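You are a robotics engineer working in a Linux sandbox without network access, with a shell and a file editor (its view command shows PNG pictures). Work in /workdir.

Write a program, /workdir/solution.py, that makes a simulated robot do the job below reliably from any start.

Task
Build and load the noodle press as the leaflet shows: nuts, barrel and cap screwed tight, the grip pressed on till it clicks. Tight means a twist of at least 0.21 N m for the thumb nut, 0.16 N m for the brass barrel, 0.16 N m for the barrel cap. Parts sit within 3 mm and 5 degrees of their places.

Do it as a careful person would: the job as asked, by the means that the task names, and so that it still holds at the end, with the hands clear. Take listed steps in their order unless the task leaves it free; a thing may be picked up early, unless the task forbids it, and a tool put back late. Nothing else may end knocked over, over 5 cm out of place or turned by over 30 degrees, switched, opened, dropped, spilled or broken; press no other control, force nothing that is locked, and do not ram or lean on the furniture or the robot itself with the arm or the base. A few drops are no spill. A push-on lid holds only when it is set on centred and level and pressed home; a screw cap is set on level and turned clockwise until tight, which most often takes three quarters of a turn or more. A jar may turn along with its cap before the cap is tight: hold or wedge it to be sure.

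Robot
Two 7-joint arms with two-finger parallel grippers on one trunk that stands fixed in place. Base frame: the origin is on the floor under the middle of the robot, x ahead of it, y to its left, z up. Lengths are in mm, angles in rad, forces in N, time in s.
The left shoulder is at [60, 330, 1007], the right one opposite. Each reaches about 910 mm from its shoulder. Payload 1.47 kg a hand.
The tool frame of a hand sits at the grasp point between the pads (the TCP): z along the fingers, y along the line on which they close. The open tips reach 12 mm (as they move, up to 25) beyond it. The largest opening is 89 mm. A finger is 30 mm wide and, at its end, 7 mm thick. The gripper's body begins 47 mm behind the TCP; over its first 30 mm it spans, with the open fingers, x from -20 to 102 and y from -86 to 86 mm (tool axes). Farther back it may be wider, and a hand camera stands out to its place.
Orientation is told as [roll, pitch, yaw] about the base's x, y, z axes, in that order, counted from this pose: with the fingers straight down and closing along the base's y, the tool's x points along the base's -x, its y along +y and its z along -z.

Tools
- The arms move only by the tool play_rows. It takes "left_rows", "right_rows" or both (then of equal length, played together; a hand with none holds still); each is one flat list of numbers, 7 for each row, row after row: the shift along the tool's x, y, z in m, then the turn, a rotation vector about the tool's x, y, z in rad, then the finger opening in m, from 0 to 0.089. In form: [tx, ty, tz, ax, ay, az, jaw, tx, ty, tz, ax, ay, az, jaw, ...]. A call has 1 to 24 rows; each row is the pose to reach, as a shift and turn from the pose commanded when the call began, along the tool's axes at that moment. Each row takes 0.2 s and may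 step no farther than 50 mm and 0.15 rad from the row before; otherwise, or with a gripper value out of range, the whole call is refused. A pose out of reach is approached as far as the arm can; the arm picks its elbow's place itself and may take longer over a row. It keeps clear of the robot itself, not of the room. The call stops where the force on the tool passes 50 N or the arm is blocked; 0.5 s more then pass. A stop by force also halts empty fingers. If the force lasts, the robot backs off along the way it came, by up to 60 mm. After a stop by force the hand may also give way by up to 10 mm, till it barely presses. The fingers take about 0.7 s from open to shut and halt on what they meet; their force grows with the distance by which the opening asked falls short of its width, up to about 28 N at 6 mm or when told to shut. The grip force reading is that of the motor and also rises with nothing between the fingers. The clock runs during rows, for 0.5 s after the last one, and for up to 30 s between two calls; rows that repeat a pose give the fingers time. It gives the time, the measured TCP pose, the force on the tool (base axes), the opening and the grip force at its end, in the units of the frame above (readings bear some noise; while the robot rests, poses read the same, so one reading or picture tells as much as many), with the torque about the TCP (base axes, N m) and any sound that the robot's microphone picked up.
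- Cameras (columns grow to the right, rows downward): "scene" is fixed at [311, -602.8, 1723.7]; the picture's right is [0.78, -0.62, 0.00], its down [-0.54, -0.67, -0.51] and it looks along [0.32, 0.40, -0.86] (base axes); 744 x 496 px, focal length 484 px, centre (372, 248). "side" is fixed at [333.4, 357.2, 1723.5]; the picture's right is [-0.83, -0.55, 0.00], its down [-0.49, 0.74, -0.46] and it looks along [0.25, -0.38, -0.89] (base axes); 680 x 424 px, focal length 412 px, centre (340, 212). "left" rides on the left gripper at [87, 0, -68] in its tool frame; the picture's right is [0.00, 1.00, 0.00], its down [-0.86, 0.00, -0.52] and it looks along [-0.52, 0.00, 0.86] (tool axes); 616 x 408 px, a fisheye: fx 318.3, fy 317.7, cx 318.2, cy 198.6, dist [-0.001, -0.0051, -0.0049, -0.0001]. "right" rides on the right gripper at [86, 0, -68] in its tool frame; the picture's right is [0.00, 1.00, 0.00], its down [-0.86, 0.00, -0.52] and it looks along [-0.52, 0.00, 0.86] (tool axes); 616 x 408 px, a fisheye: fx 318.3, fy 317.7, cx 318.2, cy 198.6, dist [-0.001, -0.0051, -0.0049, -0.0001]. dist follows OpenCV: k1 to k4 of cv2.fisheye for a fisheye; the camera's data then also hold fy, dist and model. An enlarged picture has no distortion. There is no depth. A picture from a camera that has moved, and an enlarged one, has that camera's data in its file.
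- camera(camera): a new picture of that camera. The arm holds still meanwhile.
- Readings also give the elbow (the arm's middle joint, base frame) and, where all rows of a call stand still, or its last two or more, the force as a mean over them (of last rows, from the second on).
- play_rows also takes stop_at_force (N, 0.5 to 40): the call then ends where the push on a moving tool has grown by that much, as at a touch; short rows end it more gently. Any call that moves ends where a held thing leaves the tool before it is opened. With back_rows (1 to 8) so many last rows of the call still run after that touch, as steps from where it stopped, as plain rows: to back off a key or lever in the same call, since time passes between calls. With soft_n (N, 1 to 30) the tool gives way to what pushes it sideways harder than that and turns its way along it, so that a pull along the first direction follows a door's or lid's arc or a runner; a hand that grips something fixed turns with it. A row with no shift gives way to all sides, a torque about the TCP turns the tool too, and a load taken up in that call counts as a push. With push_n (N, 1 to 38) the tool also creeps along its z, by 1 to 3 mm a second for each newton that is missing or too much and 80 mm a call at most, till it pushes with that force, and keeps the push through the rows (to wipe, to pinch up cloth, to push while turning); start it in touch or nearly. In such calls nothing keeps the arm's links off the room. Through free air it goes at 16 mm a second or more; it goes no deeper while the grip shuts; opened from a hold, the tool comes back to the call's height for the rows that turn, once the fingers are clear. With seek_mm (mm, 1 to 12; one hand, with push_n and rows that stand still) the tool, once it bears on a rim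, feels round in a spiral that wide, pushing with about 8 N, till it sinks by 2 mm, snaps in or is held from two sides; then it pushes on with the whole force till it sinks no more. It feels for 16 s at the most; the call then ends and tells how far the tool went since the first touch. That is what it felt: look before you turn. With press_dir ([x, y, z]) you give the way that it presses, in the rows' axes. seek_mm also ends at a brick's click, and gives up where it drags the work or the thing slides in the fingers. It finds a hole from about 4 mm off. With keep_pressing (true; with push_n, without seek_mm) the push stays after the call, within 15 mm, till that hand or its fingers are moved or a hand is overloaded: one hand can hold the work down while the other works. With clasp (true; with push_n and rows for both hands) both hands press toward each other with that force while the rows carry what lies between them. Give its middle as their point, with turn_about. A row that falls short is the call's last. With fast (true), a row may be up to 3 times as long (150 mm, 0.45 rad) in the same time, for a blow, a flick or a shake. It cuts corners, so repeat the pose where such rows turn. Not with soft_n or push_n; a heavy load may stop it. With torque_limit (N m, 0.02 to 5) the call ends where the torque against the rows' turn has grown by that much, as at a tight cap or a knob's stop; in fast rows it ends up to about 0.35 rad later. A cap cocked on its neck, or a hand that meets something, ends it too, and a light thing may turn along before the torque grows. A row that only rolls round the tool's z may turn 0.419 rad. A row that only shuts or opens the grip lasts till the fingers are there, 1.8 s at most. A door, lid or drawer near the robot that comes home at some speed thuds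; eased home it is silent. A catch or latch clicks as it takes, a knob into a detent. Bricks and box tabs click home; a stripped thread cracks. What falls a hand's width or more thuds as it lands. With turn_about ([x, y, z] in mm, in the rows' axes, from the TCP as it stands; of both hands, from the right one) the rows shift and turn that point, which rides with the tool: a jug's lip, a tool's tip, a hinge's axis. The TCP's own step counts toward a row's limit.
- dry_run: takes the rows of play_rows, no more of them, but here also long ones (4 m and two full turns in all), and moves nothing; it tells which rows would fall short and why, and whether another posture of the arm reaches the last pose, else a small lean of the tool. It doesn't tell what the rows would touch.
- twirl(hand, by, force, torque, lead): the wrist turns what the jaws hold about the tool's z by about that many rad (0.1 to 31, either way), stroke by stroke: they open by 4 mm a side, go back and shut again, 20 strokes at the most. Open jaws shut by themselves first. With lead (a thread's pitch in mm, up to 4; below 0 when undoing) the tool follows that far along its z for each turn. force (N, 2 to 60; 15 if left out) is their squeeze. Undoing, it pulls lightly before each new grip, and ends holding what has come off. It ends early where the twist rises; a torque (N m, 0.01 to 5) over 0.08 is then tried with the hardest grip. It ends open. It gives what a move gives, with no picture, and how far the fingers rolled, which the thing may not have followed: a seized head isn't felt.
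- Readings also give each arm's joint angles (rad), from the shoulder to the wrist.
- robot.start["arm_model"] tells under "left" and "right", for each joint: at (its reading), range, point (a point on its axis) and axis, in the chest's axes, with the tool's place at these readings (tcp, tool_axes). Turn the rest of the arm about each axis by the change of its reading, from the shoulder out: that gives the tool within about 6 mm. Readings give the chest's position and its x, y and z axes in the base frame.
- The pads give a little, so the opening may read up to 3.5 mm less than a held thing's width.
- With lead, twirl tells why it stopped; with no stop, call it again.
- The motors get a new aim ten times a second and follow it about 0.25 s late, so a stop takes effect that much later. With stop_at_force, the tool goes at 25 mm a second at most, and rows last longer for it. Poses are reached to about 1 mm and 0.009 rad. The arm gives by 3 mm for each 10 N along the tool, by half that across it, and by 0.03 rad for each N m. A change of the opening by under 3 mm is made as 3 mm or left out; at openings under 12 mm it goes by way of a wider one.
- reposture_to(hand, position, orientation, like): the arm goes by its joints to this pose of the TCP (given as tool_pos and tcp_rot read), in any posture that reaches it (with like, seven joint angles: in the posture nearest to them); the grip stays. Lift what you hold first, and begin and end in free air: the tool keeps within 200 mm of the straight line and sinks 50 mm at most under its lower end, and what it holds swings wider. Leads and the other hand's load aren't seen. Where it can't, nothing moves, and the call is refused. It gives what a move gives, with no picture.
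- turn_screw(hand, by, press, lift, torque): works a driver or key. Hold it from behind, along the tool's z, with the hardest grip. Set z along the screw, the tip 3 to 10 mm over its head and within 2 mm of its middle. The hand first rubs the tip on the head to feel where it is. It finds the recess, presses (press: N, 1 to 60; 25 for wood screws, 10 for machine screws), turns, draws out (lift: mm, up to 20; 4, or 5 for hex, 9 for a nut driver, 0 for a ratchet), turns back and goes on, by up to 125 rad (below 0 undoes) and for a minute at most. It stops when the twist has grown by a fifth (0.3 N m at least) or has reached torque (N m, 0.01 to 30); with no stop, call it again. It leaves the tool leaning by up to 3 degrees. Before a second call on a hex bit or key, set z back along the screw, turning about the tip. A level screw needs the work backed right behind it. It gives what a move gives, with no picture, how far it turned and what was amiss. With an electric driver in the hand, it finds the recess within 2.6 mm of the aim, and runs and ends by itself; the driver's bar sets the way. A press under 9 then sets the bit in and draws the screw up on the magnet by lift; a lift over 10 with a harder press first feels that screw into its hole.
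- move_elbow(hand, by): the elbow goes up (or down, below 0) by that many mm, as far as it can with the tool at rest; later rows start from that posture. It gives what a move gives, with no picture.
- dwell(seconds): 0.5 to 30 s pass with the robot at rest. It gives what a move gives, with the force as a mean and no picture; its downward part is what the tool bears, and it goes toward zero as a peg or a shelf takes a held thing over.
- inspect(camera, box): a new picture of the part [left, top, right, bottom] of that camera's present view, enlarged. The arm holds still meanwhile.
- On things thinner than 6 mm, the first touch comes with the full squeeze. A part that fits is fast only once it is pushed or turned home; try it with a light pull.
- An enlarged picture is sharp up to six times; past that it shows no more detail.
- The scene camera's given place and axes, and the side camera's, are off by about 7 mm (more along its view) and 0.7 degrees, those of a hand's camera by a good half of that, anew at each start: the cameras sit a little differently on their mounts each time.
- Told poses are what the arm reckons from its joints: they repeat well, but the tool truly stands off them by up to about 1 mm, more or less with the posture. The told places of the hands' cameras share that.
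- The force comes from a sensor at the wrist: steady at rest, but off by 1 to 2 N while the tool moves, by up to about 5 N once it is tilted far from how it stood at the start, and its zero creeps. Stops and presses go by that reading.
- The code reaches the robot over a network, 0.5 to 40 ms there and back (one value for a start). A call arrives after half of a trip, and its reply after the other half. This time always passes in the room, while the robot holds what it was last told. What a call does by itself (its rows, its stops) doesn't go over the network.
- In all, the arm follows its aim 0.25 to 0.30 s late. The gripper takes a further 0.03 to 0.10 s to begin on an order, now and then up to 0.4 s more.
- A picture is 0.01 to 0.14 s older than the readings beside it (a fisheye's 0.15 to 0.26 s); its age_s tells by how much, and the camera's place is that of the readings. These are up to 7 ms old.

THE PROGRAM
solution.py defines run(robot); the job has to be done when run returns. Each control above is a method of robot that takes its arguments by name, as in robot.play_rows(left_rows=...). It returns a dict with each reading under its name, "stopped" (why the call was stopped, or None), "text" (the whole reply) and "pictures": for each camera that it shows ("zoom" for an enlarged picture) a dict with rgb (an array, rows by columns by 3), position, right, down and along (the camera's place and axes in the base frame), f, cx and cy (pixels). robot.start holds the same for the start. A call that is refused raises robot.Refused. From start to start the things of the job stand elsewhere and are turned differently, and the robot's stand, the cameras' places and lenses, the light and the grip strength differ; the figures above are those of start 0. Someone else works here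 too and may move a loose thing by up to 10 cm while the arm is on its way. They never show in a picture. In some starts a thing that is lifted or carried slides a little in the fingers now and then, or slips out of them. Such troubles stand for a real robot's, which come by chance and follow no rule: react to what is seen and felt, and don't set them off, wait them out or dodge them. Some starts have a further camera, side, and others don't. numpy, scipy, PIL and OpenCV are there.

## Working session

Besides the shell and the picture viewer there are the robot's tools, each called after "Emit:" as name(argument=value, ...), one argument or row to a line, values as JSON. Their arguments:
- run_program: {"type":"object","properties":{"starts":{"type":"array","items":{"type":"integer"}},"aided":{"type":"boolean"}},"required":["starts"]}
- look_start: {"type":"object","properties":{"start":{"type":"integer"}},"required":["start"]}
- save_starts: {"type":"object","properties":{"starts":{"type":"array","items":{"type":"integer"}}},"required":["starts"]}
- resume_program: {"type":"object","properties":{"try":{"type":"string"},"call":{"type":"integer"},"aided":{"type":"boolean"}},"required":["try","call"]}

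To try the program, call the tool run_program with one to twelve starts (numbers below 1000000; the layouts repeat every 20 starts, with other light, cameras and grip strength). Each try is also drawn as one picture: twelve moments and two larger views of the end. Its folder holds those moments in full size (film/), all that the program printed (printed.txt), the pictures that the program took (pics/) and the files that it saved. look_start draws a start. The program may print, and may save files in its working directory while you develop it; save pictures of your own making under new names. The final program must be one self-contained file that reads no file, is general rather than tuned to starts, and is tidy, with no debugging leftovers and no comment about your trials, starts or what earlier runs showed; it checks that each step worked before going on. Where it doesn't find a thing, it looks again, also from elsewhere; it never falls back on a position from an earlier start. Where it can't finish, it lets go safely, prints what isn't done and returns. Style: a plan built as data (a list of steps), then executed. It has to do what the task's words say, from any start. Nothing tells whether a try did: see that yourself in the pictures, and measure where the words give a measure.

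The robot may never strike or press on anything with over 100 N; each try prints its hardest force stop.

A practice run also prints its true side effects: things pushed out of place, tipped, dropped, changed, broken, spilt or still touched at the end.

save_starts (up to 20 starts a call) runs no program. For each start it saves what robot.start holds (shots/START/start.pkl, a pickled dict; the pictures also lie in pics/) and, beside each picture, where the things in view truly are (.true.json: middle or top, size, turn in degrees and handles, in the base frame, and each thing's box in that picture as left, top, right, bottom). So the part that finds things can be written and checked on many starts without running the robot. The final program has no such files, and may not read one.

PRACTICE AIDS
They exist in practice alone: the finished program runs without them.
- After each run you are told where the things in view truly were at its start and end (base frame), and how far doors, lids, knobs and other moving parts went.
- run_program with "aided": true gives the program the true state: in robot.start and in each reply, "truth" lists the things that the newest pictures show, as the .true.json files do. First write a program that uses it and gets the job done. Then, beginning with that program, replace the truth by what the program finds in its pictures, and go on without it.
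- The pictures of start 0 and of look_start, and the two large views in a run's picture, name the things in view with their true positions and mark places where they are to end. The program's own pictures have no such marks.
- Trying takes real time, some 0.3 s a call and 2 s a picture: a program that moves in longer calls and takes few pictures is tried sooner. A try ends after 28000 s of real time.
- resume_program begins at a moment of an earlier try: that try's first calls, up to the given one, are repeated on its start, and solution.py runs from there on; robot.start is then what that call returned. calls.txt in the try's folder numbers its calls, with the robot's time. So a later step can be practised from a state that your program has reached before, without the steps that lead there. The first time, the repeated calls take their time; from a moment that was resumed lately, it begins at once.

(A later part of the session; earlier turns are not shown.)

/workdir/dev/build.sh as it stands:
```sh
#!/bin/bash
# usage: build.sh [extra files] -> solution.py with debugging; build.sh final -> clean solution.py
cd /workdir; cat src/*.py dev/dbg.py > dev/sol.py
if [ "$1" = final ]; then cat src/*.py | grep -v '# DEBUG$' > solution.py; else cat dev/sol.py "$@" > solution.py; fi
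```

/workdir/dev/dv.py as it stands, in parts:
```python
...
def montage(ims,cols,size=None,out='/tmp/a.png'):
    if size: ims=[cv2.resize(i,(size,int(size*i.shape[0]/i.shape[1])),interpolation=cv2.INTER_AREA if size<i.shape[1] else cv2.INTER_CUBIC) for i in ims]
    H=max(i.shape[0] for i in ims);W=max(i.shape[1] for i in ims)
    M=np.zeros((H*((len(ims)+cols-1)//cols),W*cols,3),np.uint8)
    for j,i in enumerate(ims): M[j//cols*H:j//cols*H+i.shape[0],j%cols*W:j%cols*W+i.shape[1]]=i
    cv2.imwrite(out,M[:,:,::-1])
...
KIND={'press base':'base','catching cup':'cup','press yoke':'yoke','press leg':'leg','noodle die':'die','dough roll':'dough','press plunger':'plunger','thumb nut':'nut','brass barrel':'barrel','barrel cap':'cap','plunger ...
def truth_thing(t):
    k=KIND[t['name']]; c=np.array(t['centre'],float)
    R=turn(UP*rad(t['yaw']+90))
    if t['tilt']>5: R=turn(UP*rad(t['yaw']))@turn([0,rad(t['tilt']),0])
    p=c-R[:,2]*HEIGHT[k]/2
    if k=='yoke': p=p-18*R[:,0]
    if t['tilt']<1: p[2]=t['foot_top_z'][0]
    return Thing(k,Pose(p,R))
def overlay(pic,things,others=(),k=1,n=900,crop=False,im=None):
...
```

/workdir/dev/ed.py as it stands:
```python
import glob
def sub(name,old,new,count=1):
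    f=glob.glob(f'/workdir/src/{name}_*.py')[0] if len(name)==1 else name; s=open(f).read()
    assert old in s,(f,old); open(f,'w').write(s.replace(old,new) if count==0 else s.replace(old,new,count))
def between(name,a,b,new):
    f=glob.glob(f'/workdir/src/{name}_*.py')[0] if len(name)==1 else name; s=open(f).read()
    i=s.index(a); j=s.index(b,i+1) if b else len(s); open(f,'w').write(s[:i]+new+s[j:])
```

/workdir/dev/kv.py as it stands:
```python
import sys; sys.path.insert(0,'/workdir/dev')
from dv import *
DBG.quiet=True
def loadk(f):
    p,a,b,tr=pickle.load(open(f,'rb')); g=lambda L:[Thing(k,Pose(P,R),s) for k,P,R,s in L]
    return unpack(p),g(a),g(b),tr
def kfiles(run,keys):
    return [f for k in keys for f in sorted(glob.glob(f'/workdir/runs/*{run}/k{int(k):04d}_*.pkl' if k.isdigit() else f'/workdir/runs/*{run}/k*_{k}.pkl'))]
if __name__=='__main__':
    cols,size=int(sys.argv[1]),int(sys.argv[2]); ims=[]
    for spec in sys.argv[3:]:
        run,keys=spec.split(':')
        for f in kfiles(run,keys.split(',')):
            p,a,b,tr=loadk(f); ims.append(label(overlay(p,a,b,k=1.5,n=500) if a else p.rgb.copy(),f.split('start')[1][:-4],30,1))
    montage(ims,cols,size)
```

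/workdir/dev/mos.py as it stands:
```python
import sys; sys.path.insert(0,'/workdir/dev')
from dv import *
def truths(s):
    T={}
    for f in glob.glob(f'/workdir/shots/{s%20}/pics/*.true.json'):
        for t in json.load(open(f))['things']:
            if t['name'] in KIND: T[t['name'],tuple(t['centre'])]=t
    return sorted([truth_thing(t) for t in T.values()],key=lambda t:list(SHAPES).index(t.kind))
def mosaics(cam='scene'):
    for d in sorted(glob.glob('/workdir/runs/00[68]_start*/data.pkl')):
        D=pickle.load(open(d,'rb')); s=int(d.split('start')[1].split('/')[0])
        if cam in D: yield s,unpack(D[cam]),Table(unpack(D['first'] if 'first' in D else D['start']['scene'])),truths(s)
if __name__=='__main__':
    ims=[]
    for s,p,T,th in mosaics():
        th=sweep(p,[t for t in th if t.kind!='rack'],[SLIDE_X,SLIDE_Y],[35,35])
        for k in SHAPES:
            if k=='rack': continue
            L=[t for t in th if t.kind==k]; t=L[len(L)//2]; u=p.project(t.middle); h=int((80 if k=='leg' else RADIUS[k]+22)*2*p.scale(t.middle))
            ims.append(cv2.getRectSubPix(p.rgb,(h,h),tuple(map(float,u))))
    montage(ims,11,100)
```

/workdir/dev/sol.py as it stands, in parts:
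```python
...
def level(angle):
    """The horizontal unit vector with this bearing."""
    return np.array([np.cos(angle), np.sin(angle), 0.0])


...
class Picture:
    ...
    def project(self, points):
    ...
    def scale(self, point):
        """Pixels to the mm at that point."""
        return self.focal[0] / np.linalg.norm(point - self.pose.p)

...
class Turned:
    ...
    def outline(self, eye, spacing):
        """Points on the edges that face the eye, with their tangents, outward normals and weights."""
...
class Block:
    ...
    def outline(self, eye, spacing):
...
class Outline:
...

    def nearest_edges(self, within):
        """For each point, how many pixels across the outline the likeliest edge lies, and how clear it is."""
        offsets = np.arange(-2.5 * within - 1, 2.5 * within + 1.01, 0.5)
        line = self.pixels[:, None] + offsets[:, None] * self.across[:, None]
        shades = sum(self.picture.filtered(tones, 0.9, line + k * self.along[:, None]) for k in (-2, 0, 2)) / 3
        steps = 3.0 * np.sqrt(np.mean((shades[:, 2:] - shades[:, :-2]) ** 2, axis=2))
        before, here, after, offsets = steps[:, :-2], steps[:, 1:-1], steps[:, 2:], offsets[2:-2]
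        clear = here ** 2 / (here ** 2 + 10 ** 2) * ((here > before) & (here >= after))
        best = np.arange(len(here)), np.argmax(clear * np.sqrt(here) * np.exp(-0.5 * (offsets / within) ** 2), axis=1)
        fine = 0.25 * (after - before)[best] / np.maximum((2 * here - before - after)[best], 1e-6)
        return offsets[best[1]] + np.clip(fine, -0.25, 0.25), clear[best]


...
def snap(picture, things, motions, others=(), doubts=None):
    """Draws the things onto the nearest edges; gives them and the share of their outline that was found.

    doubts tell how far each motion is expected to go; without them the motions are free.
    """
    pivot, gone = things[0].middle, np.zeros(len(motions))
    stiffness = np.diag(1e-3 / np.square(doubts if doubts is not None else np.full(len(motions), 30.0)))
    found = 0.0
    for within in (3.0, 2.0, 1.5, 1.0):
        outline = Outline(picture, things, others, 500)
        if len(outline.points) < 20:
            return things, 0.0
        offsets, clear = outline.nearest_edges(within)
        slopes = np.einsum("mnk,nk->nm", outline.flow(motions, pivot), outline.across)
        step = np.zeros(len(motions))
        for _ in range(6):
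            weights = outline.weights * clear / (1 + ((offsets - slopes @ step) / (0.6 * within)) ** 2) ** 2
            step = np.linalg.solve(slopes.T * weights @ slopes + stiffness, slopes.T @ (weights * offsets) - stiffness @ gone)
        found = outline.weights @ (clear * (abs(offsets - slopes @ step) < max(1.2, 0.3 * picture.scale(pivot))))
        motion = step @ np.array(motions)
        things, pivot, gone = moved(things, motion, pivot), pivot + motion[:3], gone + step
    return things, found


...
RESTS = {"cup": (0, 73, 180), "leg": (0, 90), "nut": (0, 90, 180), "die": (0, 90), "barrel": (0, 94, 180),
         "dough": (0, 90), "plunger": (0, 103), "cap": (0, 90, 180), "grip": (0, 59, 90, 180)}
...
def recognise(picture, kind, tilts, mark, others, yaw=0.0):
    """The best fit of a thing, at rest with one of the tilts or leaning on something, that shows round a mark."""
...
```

View /tmp/a.png

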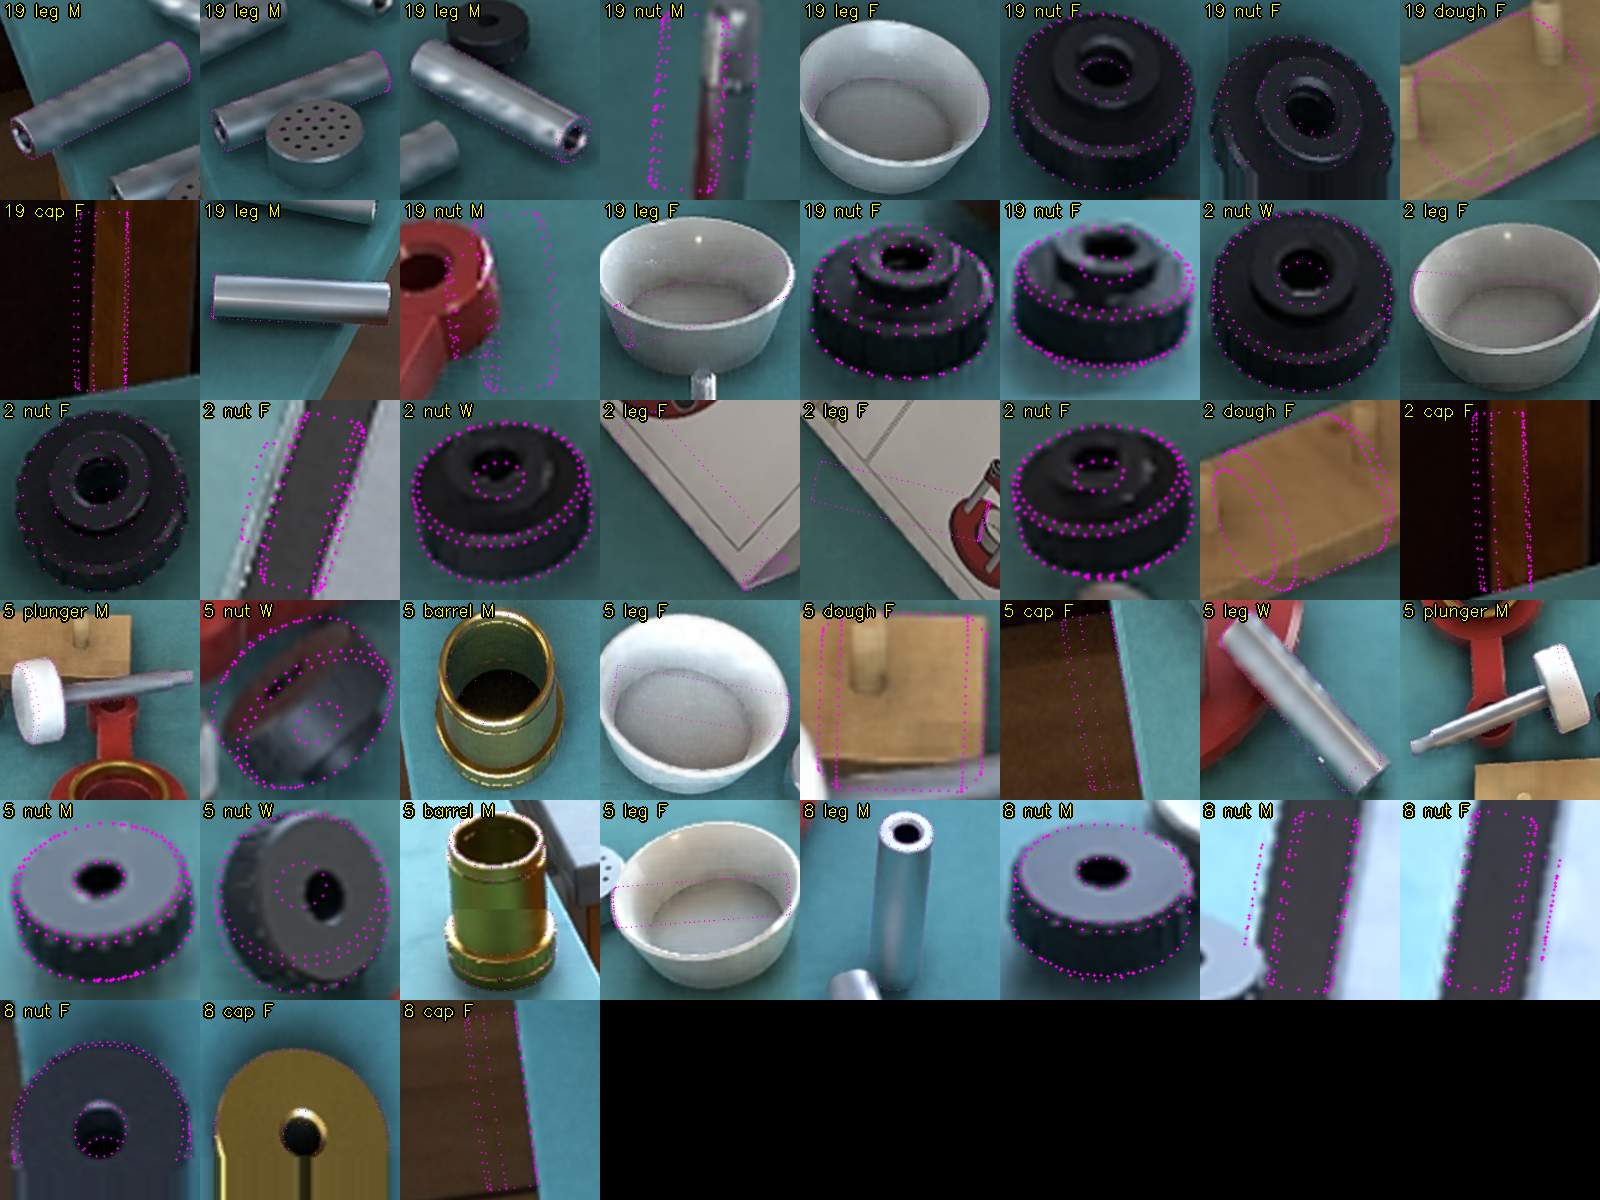

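```bash
cd /workdir/dev; export OMP_NUM_THREADS=1; python - <<'EOF'
from ed import *
sub('e','''        found = outline.weights @ (clear * (abs(offsets - slopes @ step) < max(1.2, 0.3 * picture.scale(pivot))))''',
'''        found = outline.share(clear * (abs(offsets - slopes @ step) < max(1.2, 0.3 * picture.scale(pivot))))''')
sub('e','''    def nearest_edges(self, within):''','''    def share(self, found):
        """The share of the outline that was found; edges that all run one way count for little."""
        part, whole = (np.linalg.det(self.across.T * weights @ self.across) for weights in (self.weights * found, self.weights))
        return np.sqrt(abs(part) / (whole + 1e-4))

    def nearest_edges(self, within):''')
EOF
./build.sh; cat > det4.py <<'EOF'
from kv import *
from mos import truths
def fold(k,t): return min(t,180-t) if RESTS.get(k,(0,))[-1]==90 else t
ims=[]
for f in sorted(glob.glob('/workdir/runs/022*/k*_close.pkl')):
    p,_,_,tr=loadk(f); s=int(f.split('start')[1].split('/')[0]); T=[t for t in tr if KIND.get(t['name']) in RESTS and t['centre'][2]>700]
    if not T: continue
    t=min(T,key=lambda t:np.linalg.norm(p.project(np.array(t['centre'],float))-p.size/2)); k=KIND[t['name']]; c=np.array(t['centre'],float)
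    oth=truths(s)[:1]+[truth_thing(y) for y in tr if y['name']=='press yoke']
    marks=[c+35*level(a) for a in np.arange(0,6.2,0.8)] if k=='plunger' else [c]
    R=[max((recognise(p,k,(tl,) if tl!=90 or RESTS[k][-1]==90 else (90,90.01),m,oth) for m in marks),key=lambda u:u.score) for tl in RESTS[k]]; u=max(R,key=lambda u:u.score)
    print(f[-16:-10],k,t['tilt'],[f'{np.degrees(r.tilt):.0f}:{r.score:.2f}' for r in R],(u.middle-c).round(1))
    ims.append(overlay(p,[u],oth,k=1.5,n=500))
montage(ims,8,200)
EOF
time python det4.py
```

```text
/k0289 leg 90 ['0:0.05', '90:0.46'] [-0.7 -0.   1. ]
/k0295 leg 90 ['0:0.21', '90:0.46'] [ 0.7 -0.6  1. ]
/k0301 leg 90 ['0:0.03', '90:0.42'] [ 0.2 -0.5  1. ]
/k0306 dough 90 ['0:0.20', '90:0.90'] [ 0.4 -0.4  0.5]
/k0309 nut 62 ['0:0.00', '90:0.00', '180:0.00'] [-30.   12.6 -82. ]
/k0312 barrel 94 ['0:0.13', '94:0.63', '180:0.14'] [ 0.5 -0.4  0. ]
/k0315 cap 180 ['0:0.54', '90:0.24', '180:0.50'] [0.2 0.  0. ]
/k0318 grip 180 ['0:0.26', '59:0.30', '90:0.27', '180:0.52'] [ 1.2 -0.1  0.5]
/k0305 leg 90 ['0:0.10', '90:0.37'] [-0.3  2.4  1. ]
/k0308 leg 90 ['0:0.20', '90:0.64'] [-0.   1.2  1. ]
/k0314 die 180 ['0:0.39', '108:0.40'] [ 5.9  1.5 12.9]
/k0317 dough 90 ['0:0.27', '90:0.41'] [0.4 1.  0.5]
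/k0320 plunger 103 ['0:0.06', '103:0.37'] [1.5 0.6 0.1]
/k0323 nut 180 ['0:0.40', '90:0.30', '180:0.65'] [-0.6 -0.1  0. ]
/k0329 nut 32 ['0:0.00', '90:0.00', '180:0.00'] [ -48.7   10.9 -109. ]
/k0334 grip 180 ['0:0.14', '59:0.23', '90:0.20', '180:0.25'] [ 1.  -0.1  0.5]
/k0291 leg 72 ['0:0.00', '90:0.53'] [1. 3. 4.]
/k0296 leg 90 ['0:0.00', '90:0.50'] [ 1.  -0.2  1. ]
/k0301 die 180 ['0:0.55', '90:0.13'] [0.9 2.4 0. ]
/k0304 dough 90 ['0:0.28', '90:0.73'] [0.9 2.  0.5]
/k0310 plunger 92 ['0:0.10', '94:0.58'] [-0.9  0.3 -1.2]
/k0313 nut 45 ['0:0.26', '90:0.42', '180:0.21'] [-1.6  1.9  3.9]
/k0316 nut 90 ['0:0.12', '90:0.55', '180:0.19'] [1.  0.8 0.9]
/k0295 leg 90 ['0:0.03', '90:0.48'] [ 1.1 -0.7  1. ]
/k0301 leg 90 ['0:0.12', '90:0.55'] [0.2 0.1 1. ]
/k0304 die 90 ['0:0.06', '90:0.56'] [ 0.3  0.4 -0.1]
/k0307 dough 90 ['0:0.19', '90:0.87'] [ 0.5  0.3 -0.5]
/k0310 barrel 94 ['0:0.11', '94:0.48', '180:0.06'] [-0.  1.  0.]
/k0313 grip 59 ['0:0.24', '59:0.58', '90:0.19', '180:0.15'] [0.2 1.  0.9]
real	1m48.188s
user	1m49.433s
sys	0m2.096s
```

View /tmp/a.png

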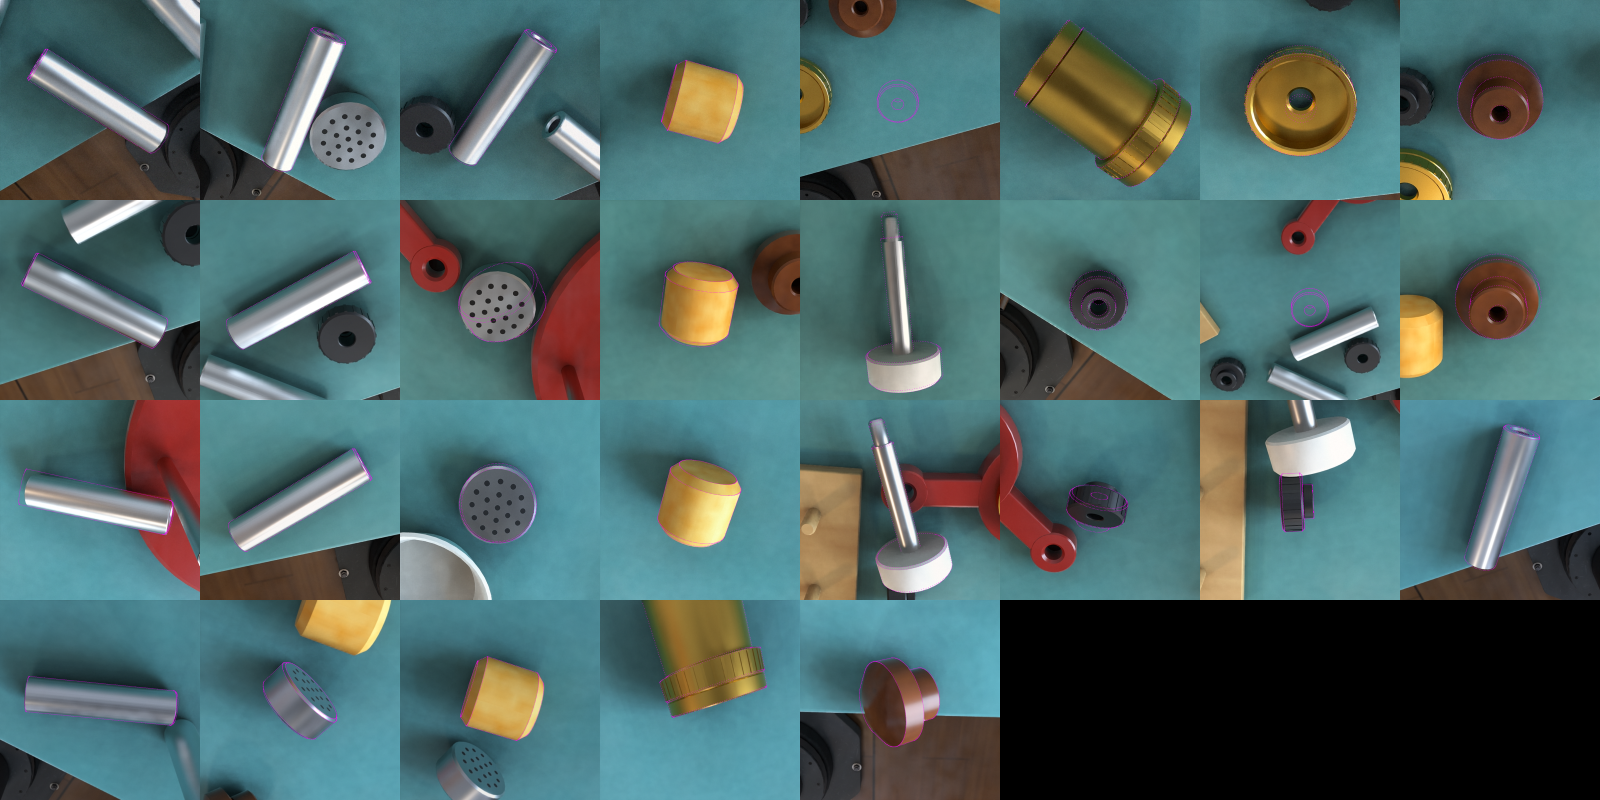

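```bash
cd /workdir; grep calibrated runs/022*/log.txt | cut -c1-150
```

```text
runs/022_start19/log.txt:[26 63s] calibrated left on yoke [-0.8  -0.76 10.31] [0.08 0.17 0.23] miss 0.26 z 739.0 (belief-truth [-0.3  1.  -1. ] z[740.
runs/022_start19/log.txt:[106 199s] calibrated right on base [-0.74  2.78 -1.27] [-0.46  0.31  0.49] miss 0.23 z 739.8 (belief-truth [ 0.1 -0.3 -0.2] 
runs/022_start2/log.txt:[28 64s] calibrated left on yoke [-4.44  3.05 -2.95] [-0.27 -0.12  0.04] miss 0.25 z 740.4 (belief-truth [-0.2  1.9  0.4] z[74
runs/022_start2/log.txt:[109 197s] calibrated right on base [ 0.71 -0.32 -7.29] [-0.62  0.33 -1.3 ] miss 0.48 z 738.2 (belief-truth [ 0.5  0.8 -1.8] z
runs/022_start5/log.txt:[26 61s] calibrated left on yoke [ 3.02 -1.35 -7.09] [-0.62  0.15 -0.39] miss 0.22 z 740.3 (belief-truth [ 1.  -0.2  0.3] z[74
runs/022_start5/log.txt:[104 195s] calibrated right on base [-7.91  2.01 12.36] [ 0.08  0.15 -0.25] miss 0.31 z 740.6 (belief-truth [-0.2  2.4  0.6] z
runs/022_start8/log.txt:[33 74s] calibrated left on yoke [ 0.39 -6.38  4.63] [0.07 0.04 0.26] miss 0.2 z 740.0 (belief-truth [ 0.9 -0.5  0. ] z[740.0,
runs/022_start8/log.txt:[113 211s] calibrated right on base [-3.96 -1.15  5.  ] [-0.02 -0.4  -0.04] miss 0.23 z 740.1 (belief-truth [0.  0.3 0.1] z[74
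```

```bash
cd /workdir/dev; export OMP_NUM_THREADS=1; cat > /tmp/v.py <<'EOF'
from kv import *
ims=[]
for f,k,tl in [('19/k0315','cap',180),('19/k0315','cap',0),('19/k0289','leg',90)]:
    p,_,_,tr=loadk(f'/workdir/runs/022_start{f}_close.pkl'); T=[t for t in tr if KIND.get(t['name'])==k]
    t=min(T,key=lambda t:np.linalg.norm(p.project(np.array(t['centre'],float))-p.size/2))
    u=recognise(p,k,(tl,),np.array(t['centre'],float),[]); print(k,tl,u.score); ims.append(overlay(p,[u],k=2.5,n=500,crop=True))
montage(ims,3,520)
EOF
python - < /tmp/v.py
```

```text
cap 180 0.5026464717780792
cap 0 0.5397216434114689
leg 90 0.46020760033393876
```

View /tmp/a.png

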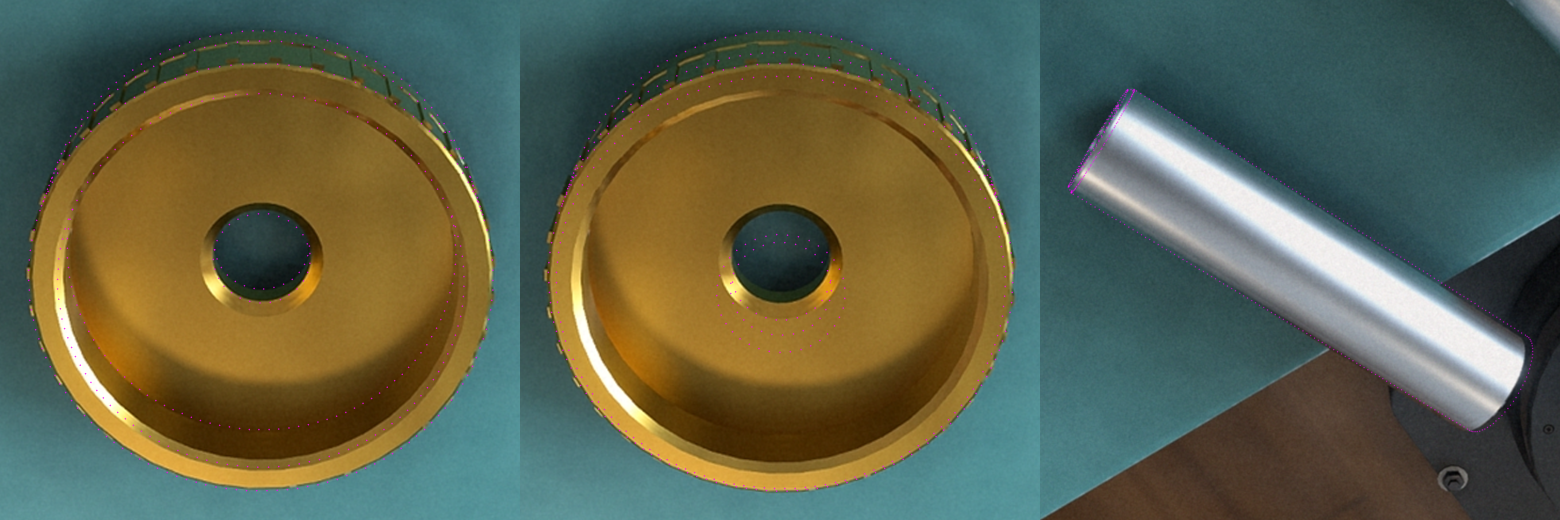

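```bash
cd /workdir; ls; wc -l src/*.py; cat src/a_geometry.py src/b_shapes.py
```

```text
dev
pics
runs
shots
solution.py
src
src_019
start0
   206 src/a_geometry.py
   193 src/b_shapes.py
    75 src/c_table.py
   266 src/d_arm.py
   164 src/e_fit.py
   116 src/f_find.py
   154 src/g_scene.py
   177 src/h_plan.py
   144 src/i_move.py
   157 src/j_hand.py
   292 src/k_build.py
    28 src/l_run.py
  1972 total
"""Builds and loads the noodle press in the order of its leaflet.

Lengths are in mm, angles in rad, forces in N and twists in N m; places are in the base frame.
"""
import itertools
from collections import namedtuple
from dataclasses import dataclass, field, replace
from functools import cached_property, lru_cache, partial

import cv2
import numpy as np
from scipy import ndimage
from scipy.optimize import least_squares
from scipy.spatial import cKDTree
from scipy.spatial.transform import Rotation

# ---------------------------------------------------------------- geometry

UP = np.array([0.0, 0.0, 1.0])
THIRD = 2 * np.pi / 3
rad = np.radians


class Trouble(Exception):
    """Something did not work out; the step may be tried again."""


def unit(v):
    return v / (np.linalg.norm(v, axis=-1, keepdims=True) + 1e-12)


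def wrap(angle, period=2 * np.pi):
    return (angle + period / 2) % period - period / 2


def turn(vector):
    return Rotation.from_rotvec(vector).as_matrix()


def turn_vector(matrix):
    return Rotation.from_matrix(matrix).as_rotvec()


def level(angle):
    """The horizontal unit vector with this bearing."""
    return np.array([np.cos(angle), np.sin(angle), 0.0])


def bearing(v):
    return np.arctan2(v[1], v[0])


def flat(v):
    return v * (1.0, 1.0, 0.0)


def span(v):
    """The horizontal length of a vector."""
    return np.hypot(v[..., 0], v[..., 1])


@dataclass(frozen=True, eq=False)
class Pose:
    """A place and a set of axes (the columns of R)."""
    p: np.ndarray
    R: np.ndarray = field(default_factory=lambda: np.eye(3))

    def __matmul__(self, other):
        return Pose(self.p + self.R @ other.p, self.R @ other.R)

    def inverse(self):
        return Pose(-self.R.T @ self.p, self.R.T)

    def outer(self, points):
        return np.asarray(points, float) @ self.R.T + self.p

    def inner(self, points):
        return (points - self.p) @ self.R

    def shifted(self, shift):
        return Pose(self.p + shift, self.R)

    def raised(self, height):
        return self.shifted(UP * height)

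    def turned(self, vector, pivot=None):
        pivot = self.p if pivot is None else pivot
        matrix = turn(vector)
        return Pose(pivot + matrix @ (self.p - pivot), matrix @ self.R)


# The ranges of log(red / green), log(green / blue) and log(green / the table's green).
COLOURS = {
    "table": ((-9, -0.2), (-0.4, 0.2), (-1.4, 9)),
    "red": ((0.55, 9), (-0.25, 0.25), (-9, 9)),
    "brown": ((0.1, 0.62), (-0.08, 0.46), (-9, 0.15)),
    "brass": ((-0.5, 0.7), (0.27, 9), (-9, 9)),
    "dough": ((0.0, 0.45), (0.3, 9), (-0.6, 9)),
    "wood": ((0.0, 0.36), (0.1, 0.5), (-0.55, 9)),
    "white": ((-0.22, 0.15), (-0.15, 0.15), (-0.45, 9)),
    "steel": ((-0.24, 0.2), (-0.2, 0.12), (-0.65, 9)),
    "mirror": ((-0.24, 0.2), (-0.2, 0.12), (-0.65, 9)),
    "black": ((-0.33, 0.12), (-0.28, 0.1), (-9, -0.35)),
}


class Picture:
    """A camera picture with its projection."""

    def __init__(self, data):
        self.data = data
        self.rgb = data["rgb"]
        self.size = np.array(self.rgb.shape[1::-1])
        axes = np.column_stack([data["right"], data["down"], data["along"]])
        self.pose = Pose(np.array(data["position"], float), Rotation.from_matrix(axes).as_matrix())
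        self.focal = np.array([data["f"], data.get("fy", data["f"])])
        self.centre = np.array([data["cx"], data["cy"]]) - 0.5
        self.tool = None
        self.gap = None
        self.close_up = False
        self._windows = {}

    def remount(self, error):
        """Corrects a hand camera's place by an error given in tool axes."""
        self.pose = self.tool @ error @ self.tool.inverse() @ self.pose

    def project(self, points):
        local = self.pose.inner(points)
        if self.data.get("model") == "fisheye":
            radius = span(local) + 1e-9
            angle = np.arctan2(radius, local[..., 2])
            scale = angle * np.polyval([*self.data["dist"][::-1], 1], np.minimum(angle, 1.4) ** 2) / radius
        else:
            scale = 1 / np.maximum(local[..., 2], 1e-3)
        return self.centre + self.focal * local[..., :2] * scale[..., None]

    def shows(self, pixels, margin=3):
        return np.all((pixels >= margin) & (pixels <= self.size - 1 - margin), axis=-1)

    def scale(self, point):
        """Pixels to the mm at that point."""
        return self.focal[0] / np.linalg.norm(point - self.pose.p)

    def filtered(self, method, blur, pixels):
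        """The values at some pixels of what a method makes of the picture; only the part needed is worked out."""
        ends = [(pixels[..., k].min(initial=9999), pixels[..., k].max(initial=0)) for k in (0, 1)]
        low, high = np.clip(np.transpose(ends), 0, self.size - 1)
        known = self._windows.get((method, blur))
        if not (known and np.all(known[0] <= low) and np.all(high <= known[1])):
            low, high = np.minimum(low, high) - 30, high + 30
            corner, end = np.maximum(low - 4 * blur, 0).astype(int), (high + 4 * blur).astype(int)
            window = method(self.rgb[corner[1]:end[1], corner[0]:end[0]], blur)
            known = self._windows[method, blur] = low, high, corner, window
        return sample(known[3], pixels - known[2])

    @cached_property
    def smooth(self):
        return cv2.GaussianBlur(self.rgb, (0, 0), 1.0)

    @cached_property
    def table_green(self):
        r, g, _ = np.log(self.smooth[::4, ::4].reshape(-1, 3).T + 8.0)
        table = (r - g < -0.25) & (g > 3.8)
        return np.median(g[table] if table.mean() > 0.03 else g)

    def coloured(self, colour, pixels):
        """Which of the pixels have this colour; a close-up has no measure for brightness."""
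        rgb = sample(self.smooth, pixels)
        r, g, b = np.moveaxis(np.log(rgb + 8.0), -1, 0)
        hues = [r - g, g - b] if self.close_up else [r - g, g - b, g - self.table_green]
        glare = (rgb[..., 0] > 235) & (rgb[..., 1] > 235) & (colour in ("brass", "steel", "white"))
        fits = np.all([(low <= hue) & (hue <= high) for hue, (low, high) in zip(hues, COLOURS[colour])], axis=0)
        return (fits | glare) & self.shows(pixels, 0)


def tones(rgb, blur):
    """A picture on a scale on which equal contrasts give equal steps."""
    return cv2.GaussianBlur(100 * np.log(rgb.astype(np.float32) + 40), (0, 0), blur)


def edges(rgb, blur):
    """For each pixel, its edge strength (0 to 1) times the cosine and sine of twice the edge's angle."""
    shades, gain = tones(rgb, blur), 2.5 * np.hypot(blur, 1.0) / 8
    gx, gy = cv2.Sobel(shades, -1, 1, 0, scale=gain), cv2.Sobel(shades, -1, 0, 1, scale=gain)
    cosine, sine = (cv2.transform(image, np.full((1, 3), 1 / 3)) for image in (gx * gx - gy * gy, 2 * gx * gy))
    step = np.sqrt(cv2.magnitude(cosine, sine)) + 1e-6
    return cv2.merge([cosine, sine]) / (step * (step + 14))[..., None]


def sample(image, pixels):
    """The image's values at pixel places of any shape (..., 2); zero outside it."""
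    places = np.clip(pixels.reshape(-1, 2), -9, 30000).astype(np.float32)
    count = len(places)
    places = np.pad(places, ((0, -count % 256 or 256), (0, 0))).reshape(-1, 256, 2)
    values = cv2.remap(image, places, None, cv2.INTER_LINEAR)
    return values.reshape(-1, *image.shape[2:])[:count].reshape(pixels.shape[:-1] + image.shape[2:])


def exposed_like(sharp, coarse):
    """The sharp picture with the exposure of the coarse one, which also fills in where the sharp one is washed out."""
    sharp, coarse = sharp.astype(np.float32), coarse.astype(np.float32)
    usable = cv2.GaussianBlur((sharp.max(2) < 250).astype(np.float32), (0, 0), 2)[..., None]
    gain = (cv2.blur(coarse * usable, (91, 91)) + 1) / (cv2.blur(sharp * usable, (91, 91)) + 1)
    return np.clip(usable * sharp * gain + (1 - usable) * coarse, 0, 255)


# ---------------------------------------------------------------- shapes of the parts


class Turned:
    """A body of revolution about an upright axis.

    The profile runs anticlockwise through (radius, height); a third number weighs that corner's edge.
    """

    def __init__(self, colour, profile, at=(0, 0, 0), weight=1.0):
        self.colour, self.at, self.weight = colour, np.array(at, float), weight
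        self.corners = np.array([corner[:2] for corner in profile], float)
        self.marks = np.array([corner[2] if len(corner) > 2 else 0.4 for corner in profile])
        self.sides = np.roll(self.corners, -1, axis=0) - self.corners
        self.normals = unit(self.sides[:, ::-1] * (1, -1))

    @staticmethod
    def _spin(radial, angles):
        radial = np.broadcast_to(radial, (len(angles), 2))
        return np.c_[radial[:, 0] * np.cos(angles), radial[:, 0] * np.sin(angles), radial[:, 1]]

    def outline(self, eye, spacing):
        """Points on the edges that face the eye, with their tangents, outward normals and weights."""
        eye, found = eye - self.at, []
        for index, (corner, side, normal) in enumerate(zip(self.corners, self.sides, self.normals)):
            before = self.normals[index - 1]
            if corner[0] > 0:
                count = max(int(2 * np.pi * corner[0] / spacing), 10)
                angles = (np.arange(count) + 0.37 * index) * 2 * np.pi / count
                points = self._spin(corner, angles)
                faces = [np.sum(self._spin(n, angles) * (eye - points), axis=1) > 0 for n in (before, normal)]
                weights = np.where(faces[0] & faces[1], self.marks[index], 1.0) * (faces[0] | faces[1])
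                found.append(np.c_[points + self.at, self._spin((1, 0), angles + np.pi / 2),
                                   self._spin(unit(before + normal), angles),
                                   weights * 2 * np.pi * corner[0] / count])
            if normal[0] > 0.05:
                reach = (corner[0] - normal[1] * (eye[2] - corner[1]) / normal[0]) / (span(eye) + 1e-9)
                count = max(int(np.linalg.norm(side) / spacing), 1)
                shares = (np.arange(count)[:, None] + 0.5) / count
                for sign in (-1, 1) if abs(reach) < 1 else ():
                    angles = np.full(count, bearing(eye) + sign * np.arccos(reach))
                    found.append(np.c_[self._spin(corner + shares * side, angles) + self.at,
                                       self._spin(unit(side), angles), self._spin(normal, angles),
                                       np.full(count, np.linalg.norm(side) / count)])
        return np.vstack(found) * ([1] * 9 + [self.weight])

    def surface(self, spacing):
        """Points spread evenly over the surface, with their normals."""
        areas = np.linalg.norm(self.sides, axis=1) * 2 * np.pi * (self.corners[:, 0] + self.sides[:, 0] / 2)
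        steps = np.arange(0.5, areas.sum() / spacing ** 2)
        places = np.interp(steps * spacing ** 2, np.r_[0, np.cumsum(areas)], np.arange(len(areas) + 1))
        index = np.minimum(places.astype(int), len(areas) - 1)
        profile = self.corners[index] + (places - index)[:, None] * self.sides[index]
        return np.c_[self._spin(profile, steps * 2.4) + self.at, self._spin(self.normals[index], steps * 2.4)]

    def hides(self, points, eye):
        """Which points this body hides from the eye."""
        start, ray = (points - self.at)[:, None], (eye - points)[:, None]
        rise = np.where(abs(self.sides[:, 1]) < 0.01, 0.01, self.sides[:, 1])
        share0, share1 = (start[..., 2] - self.corners[:, 1]) / rise, ray[..., 2] / rise
        radius0, radius1 = self.corners[:, 0] + share0 * self.sides[:, 0], share1 * self.sides[:, 0]
        a = span(ray) ** 2 - radius1 ** 2 + 1e-9
        b = np.sum(start[..., :2] * ray[..., :2], axis=-1) - radius0 * radius1
        root = b * b - a * (span(start) ** 2 - radius0 ** 2)
        hidden = np.zeros(len(points), bool)
        for sign in (-1, 1):
            way = (-b + sign * np.sqrt(abs(root))) / a
            share = share0 + way * share1
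            hidden |= np.any((root > 0) & (way > 0) & (way < 1) & (share >= 0) & (share <= 1), axis=1)
        return hidden


class Block:
    """A box between two corners, turned about the upright."""

    def __init__(self, colour, low, high, yaw=0.0, weight=1.0):
        self.colour, self.weight, self.axes = colour, weight, turn(UP * yaw)
        self.middle, self.half = np.add(low, high) / 2, np.subtract(high, low) / 2

    def outline(self, eye, spacing):
        eye, found = eye @ self.axes - self.middle, []
        for (along, one, two), a, b in itertools.product(((0, 1, 2), (1, 2, 0), (2, 0, 1)), (-1, 1), (-1, 1)):
            faces = int(a * eye[one] > self.half[one]) + int(b * eye[two] > self.half[two])
            count = max(int(2 * self.half[along] / spacing), 1)
            tangent, corner = np.eye(3)[along], a * np.eye(3)[one] + b * np.eye(3)[two]
            points = self.middle + self.half * (corner + np.outer((2 * np.arange(count) + 1) / count - 1, tangent))
            weight = (0.0, 1.0, 0.3)[faces] * self.weight * 2 * self.half[along] / count
            found.append(np.c_[points @ self.axes.T,
                               np.tile([*self.axes @ tangent, *self.axes @ unit(corner), weight], (count, 1))])
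        return np.vstack(found)

    def surface(self, spacing):
        grid = [np.linspace(-1, 1, int(np.ceil(2 * half / spacing)) + 1) for half in self.half]
        grid = np.stack(np.meshgrid(*grid), axis=-1).reshape(-1, 3)
        grid = grid[abs(grid).max(1) == 1]
        return np.c_[(self.middle + grid * self.half) @ self.axes.T, unit(np.trunc(grid)) @ self.axes.T]

    def hides(self, points, eye):
        start, ray = points @ self.axes - self.middle, (eye - points) @ self.axes + 1e-9
        near, far = np.sort([(-self.half - start) / ray, (self.half - start) / ray], axis=0)
        return np.maximum(near.max(1), 0) < np.minimum(far.min(1), 1)


STUD_CIRCLE, STUD_HEIGHT = 72.0, 118.0
STUDS = np.array([STUD_CIRCLE * level(k * THIRD) for k in range(3)])
STUD_TIP = [(0, 104), (4, 104, 0.1), (4, 116.3), (2.8, 118), (0, 118)]
RACK_TOP = 10.0
PEGS = [Pose(np.array([x, 0, RACK_TOP])) for x in (-50, 0, 50)]

SHAPES = {
    "base": [Turned("red", [(0, 0), (90, 0), (92, 2), (92, 12.5), (89.2, 16), (38.9, 16), (38.9, 18), (35.8, 18),
                            (34.8, 16), (0, 16)], weight=0.6)]
    + [Turned("mirror", [(0, 16), (4, 16, 0), (4, 104, 0), (0, 104)], at, 0.5) for at in STUDS]
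    + [Turned("steel", STUD_TIP, at, 3) for at in STUDS],
    "tip": [Turned("steel", STUD_TIP)],
    "cup": [Turned("white", [(0, 0), (31, 0), (40.6, 31), (38.9, 31.2), (29.3, 3, 0.2), (0, 3)])],
    "leg": [Turned("mirror", [(4.5, 0, 0), (9, 0, 0), (9, 74.2, 0), (4.5, 73.5, 0)], weight=0.3),
            Turned("mirror", [(4.5, 73.5, 1), (9, 74.2, 1), (8.5, 75), (5.8, 75)])],
    "rack": [Block("wood", (-75, -25, 0), (75, 25, RACK_TOP))]
    + [Turned("wood", [(0, 0), (3.8, 0), (3.8, 18), (0, 18)], peg.p, 0.1) for peg in PEGS],
    "yoke": [Turned("red", [(16.2, 0), (31.8, 0), (32.8, 1), (32.8, 13), (20.5, 13, 0), (20.5, 12.8, 0.2), (16.2, 12.8)]),
             Turned("brass", [(20.5, 13), (23.9, 13, 1), (23.9, 19.3), (23.2, 20), (21.5, 20), (20.5, 19)])]
    + [Turned("red", [(4.6, 0), (12.4, 0), (12.4, 13), (6.3, 13), (4.6, 11.3, 1)], at) for at in STUDS]
    + [Block("red", (30, -8.1, 2.3), (64, 8.1, 11), k * THIRD) for k in range(3)],
    "nut": [Turned("black", [(4.3, 1.3, 1), (5.8, 0), (8.6, 0, 0.7), (8.8, 5), (13.9, 5), (14.9, 6), (14.9, 15), (13.9, 16),
                             (4.3, 16, 1)])],
    "die": [Turned("mirror", [(0, 0), (18.7, 0), (19.9, 1.2), (19.9, 14.9, 0), (0, 14.9)], weight=0.5),
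            Turned("mirror", [(0, 14.9), (19.9, 14.9, 1), (18.7, 16, 0.6), (0, 16)])],
    "barrel": [Turned("brass", [(24.3, 0, 0.7), (27.3, 0), (27.8, 0.6), (27.8, 8.1), (28.4, 8.8, 0.1), (28.4, 19.2),
                                (24.3, 20.4), (24.3, 66.9), (23.2, 67.1, 0.1), (23.2, 74.3), (22.5, 75, 0.7),
                                (21.3, 75), (20.3, 74, 0.7), (20.3, 8), (24.3, 7, 0.2)])],
    "dough": [Turned("dough", [(0, 0), (15, 0), (18.5, 4), (18.5, 30.7, 0.2), (14.9, 34.7), (0, 34.7)])],
    "plunger": [Turned("white", [(0, 0), (18, 0), (19.9, 2), (19.9, 15.3, 0.2), (18.9, 16, 0.2), (0, 16)]),
                Turned("mirror", [(0, 16), (5.5, 16, 1), (5.5, 74.7), (4, 75, 0.2), (4, 85.5), (2.9, 87), (0, 87)],
                       weight=2)],
    "cap": [Turned("brass", [(24.5, 0), (28, 0), (28, 10), (28, 14.7), (26.9, 16), (7.7, 16), (6.1, 14.5, 1),
                             (6.1, 10), (24.5, 10)])],
    "grip": [Turned("brown", [(0, 12), (4.3, 12, 0), (4.3, 0, 1), (14, 0), (14, 13), (22, 15), (22, 25, 0.1), (14, 31, 0),
                              (0, 31)])],
}


@dataclass(eq=False)
class Thing:
    """A part, and where it is believed to be. Its pose has its origin in the middle of its underside."""
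    kind: str
    pose: Pose
    score: float = 0.0

    @property
    def solids(self):
        return SHAPES[self.kind]

    @property
    def points(self):
        return self.pose.outer(SKINS[self.kind])

    @property
    def middle(self):
        return self.pose.outer(UP * HEIGHT[self.kind] / 2)

    @property
    def axis(self):
        return self.pose.R[:, 2]

    @property
    def tilt(self):
        return np.arctan2(span(self.axis), self.axis[2])

    @property
    def bottom(self):
        return self.pose.p[2] + (FINE_SKINS[self.kind] @ self.pose.R[2]).min()

    def at(self, pose):
        return replace(self, pose=pose)

    def shifted(self, shift):
        return self.at(self.pose.shifted(shift))

    def hides(self, points, eye):
        return np.any([solid.hides(self.pose.inner(points), self.pose.inner(eye)) for solid in self.solids], axis=0)


def skin(kind, spacing):
    return np.vstack([solid.surface(spacing)[:, :3] for solid in SHAPES[kind]])


SKINS = {kind: skin(kind, 13 if kind == "base" else 7) for kind in SHAPES}
FINE_SKINS = {kind: skin(kind, 1.5) for kind in SHAPES}
HEIGHT = {kind: points[:, 2].max() for kind, points in FINE_SKINS.items()}
RADIUS = {kind: span(points).max() for kind, points in SKINS.items()}
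```

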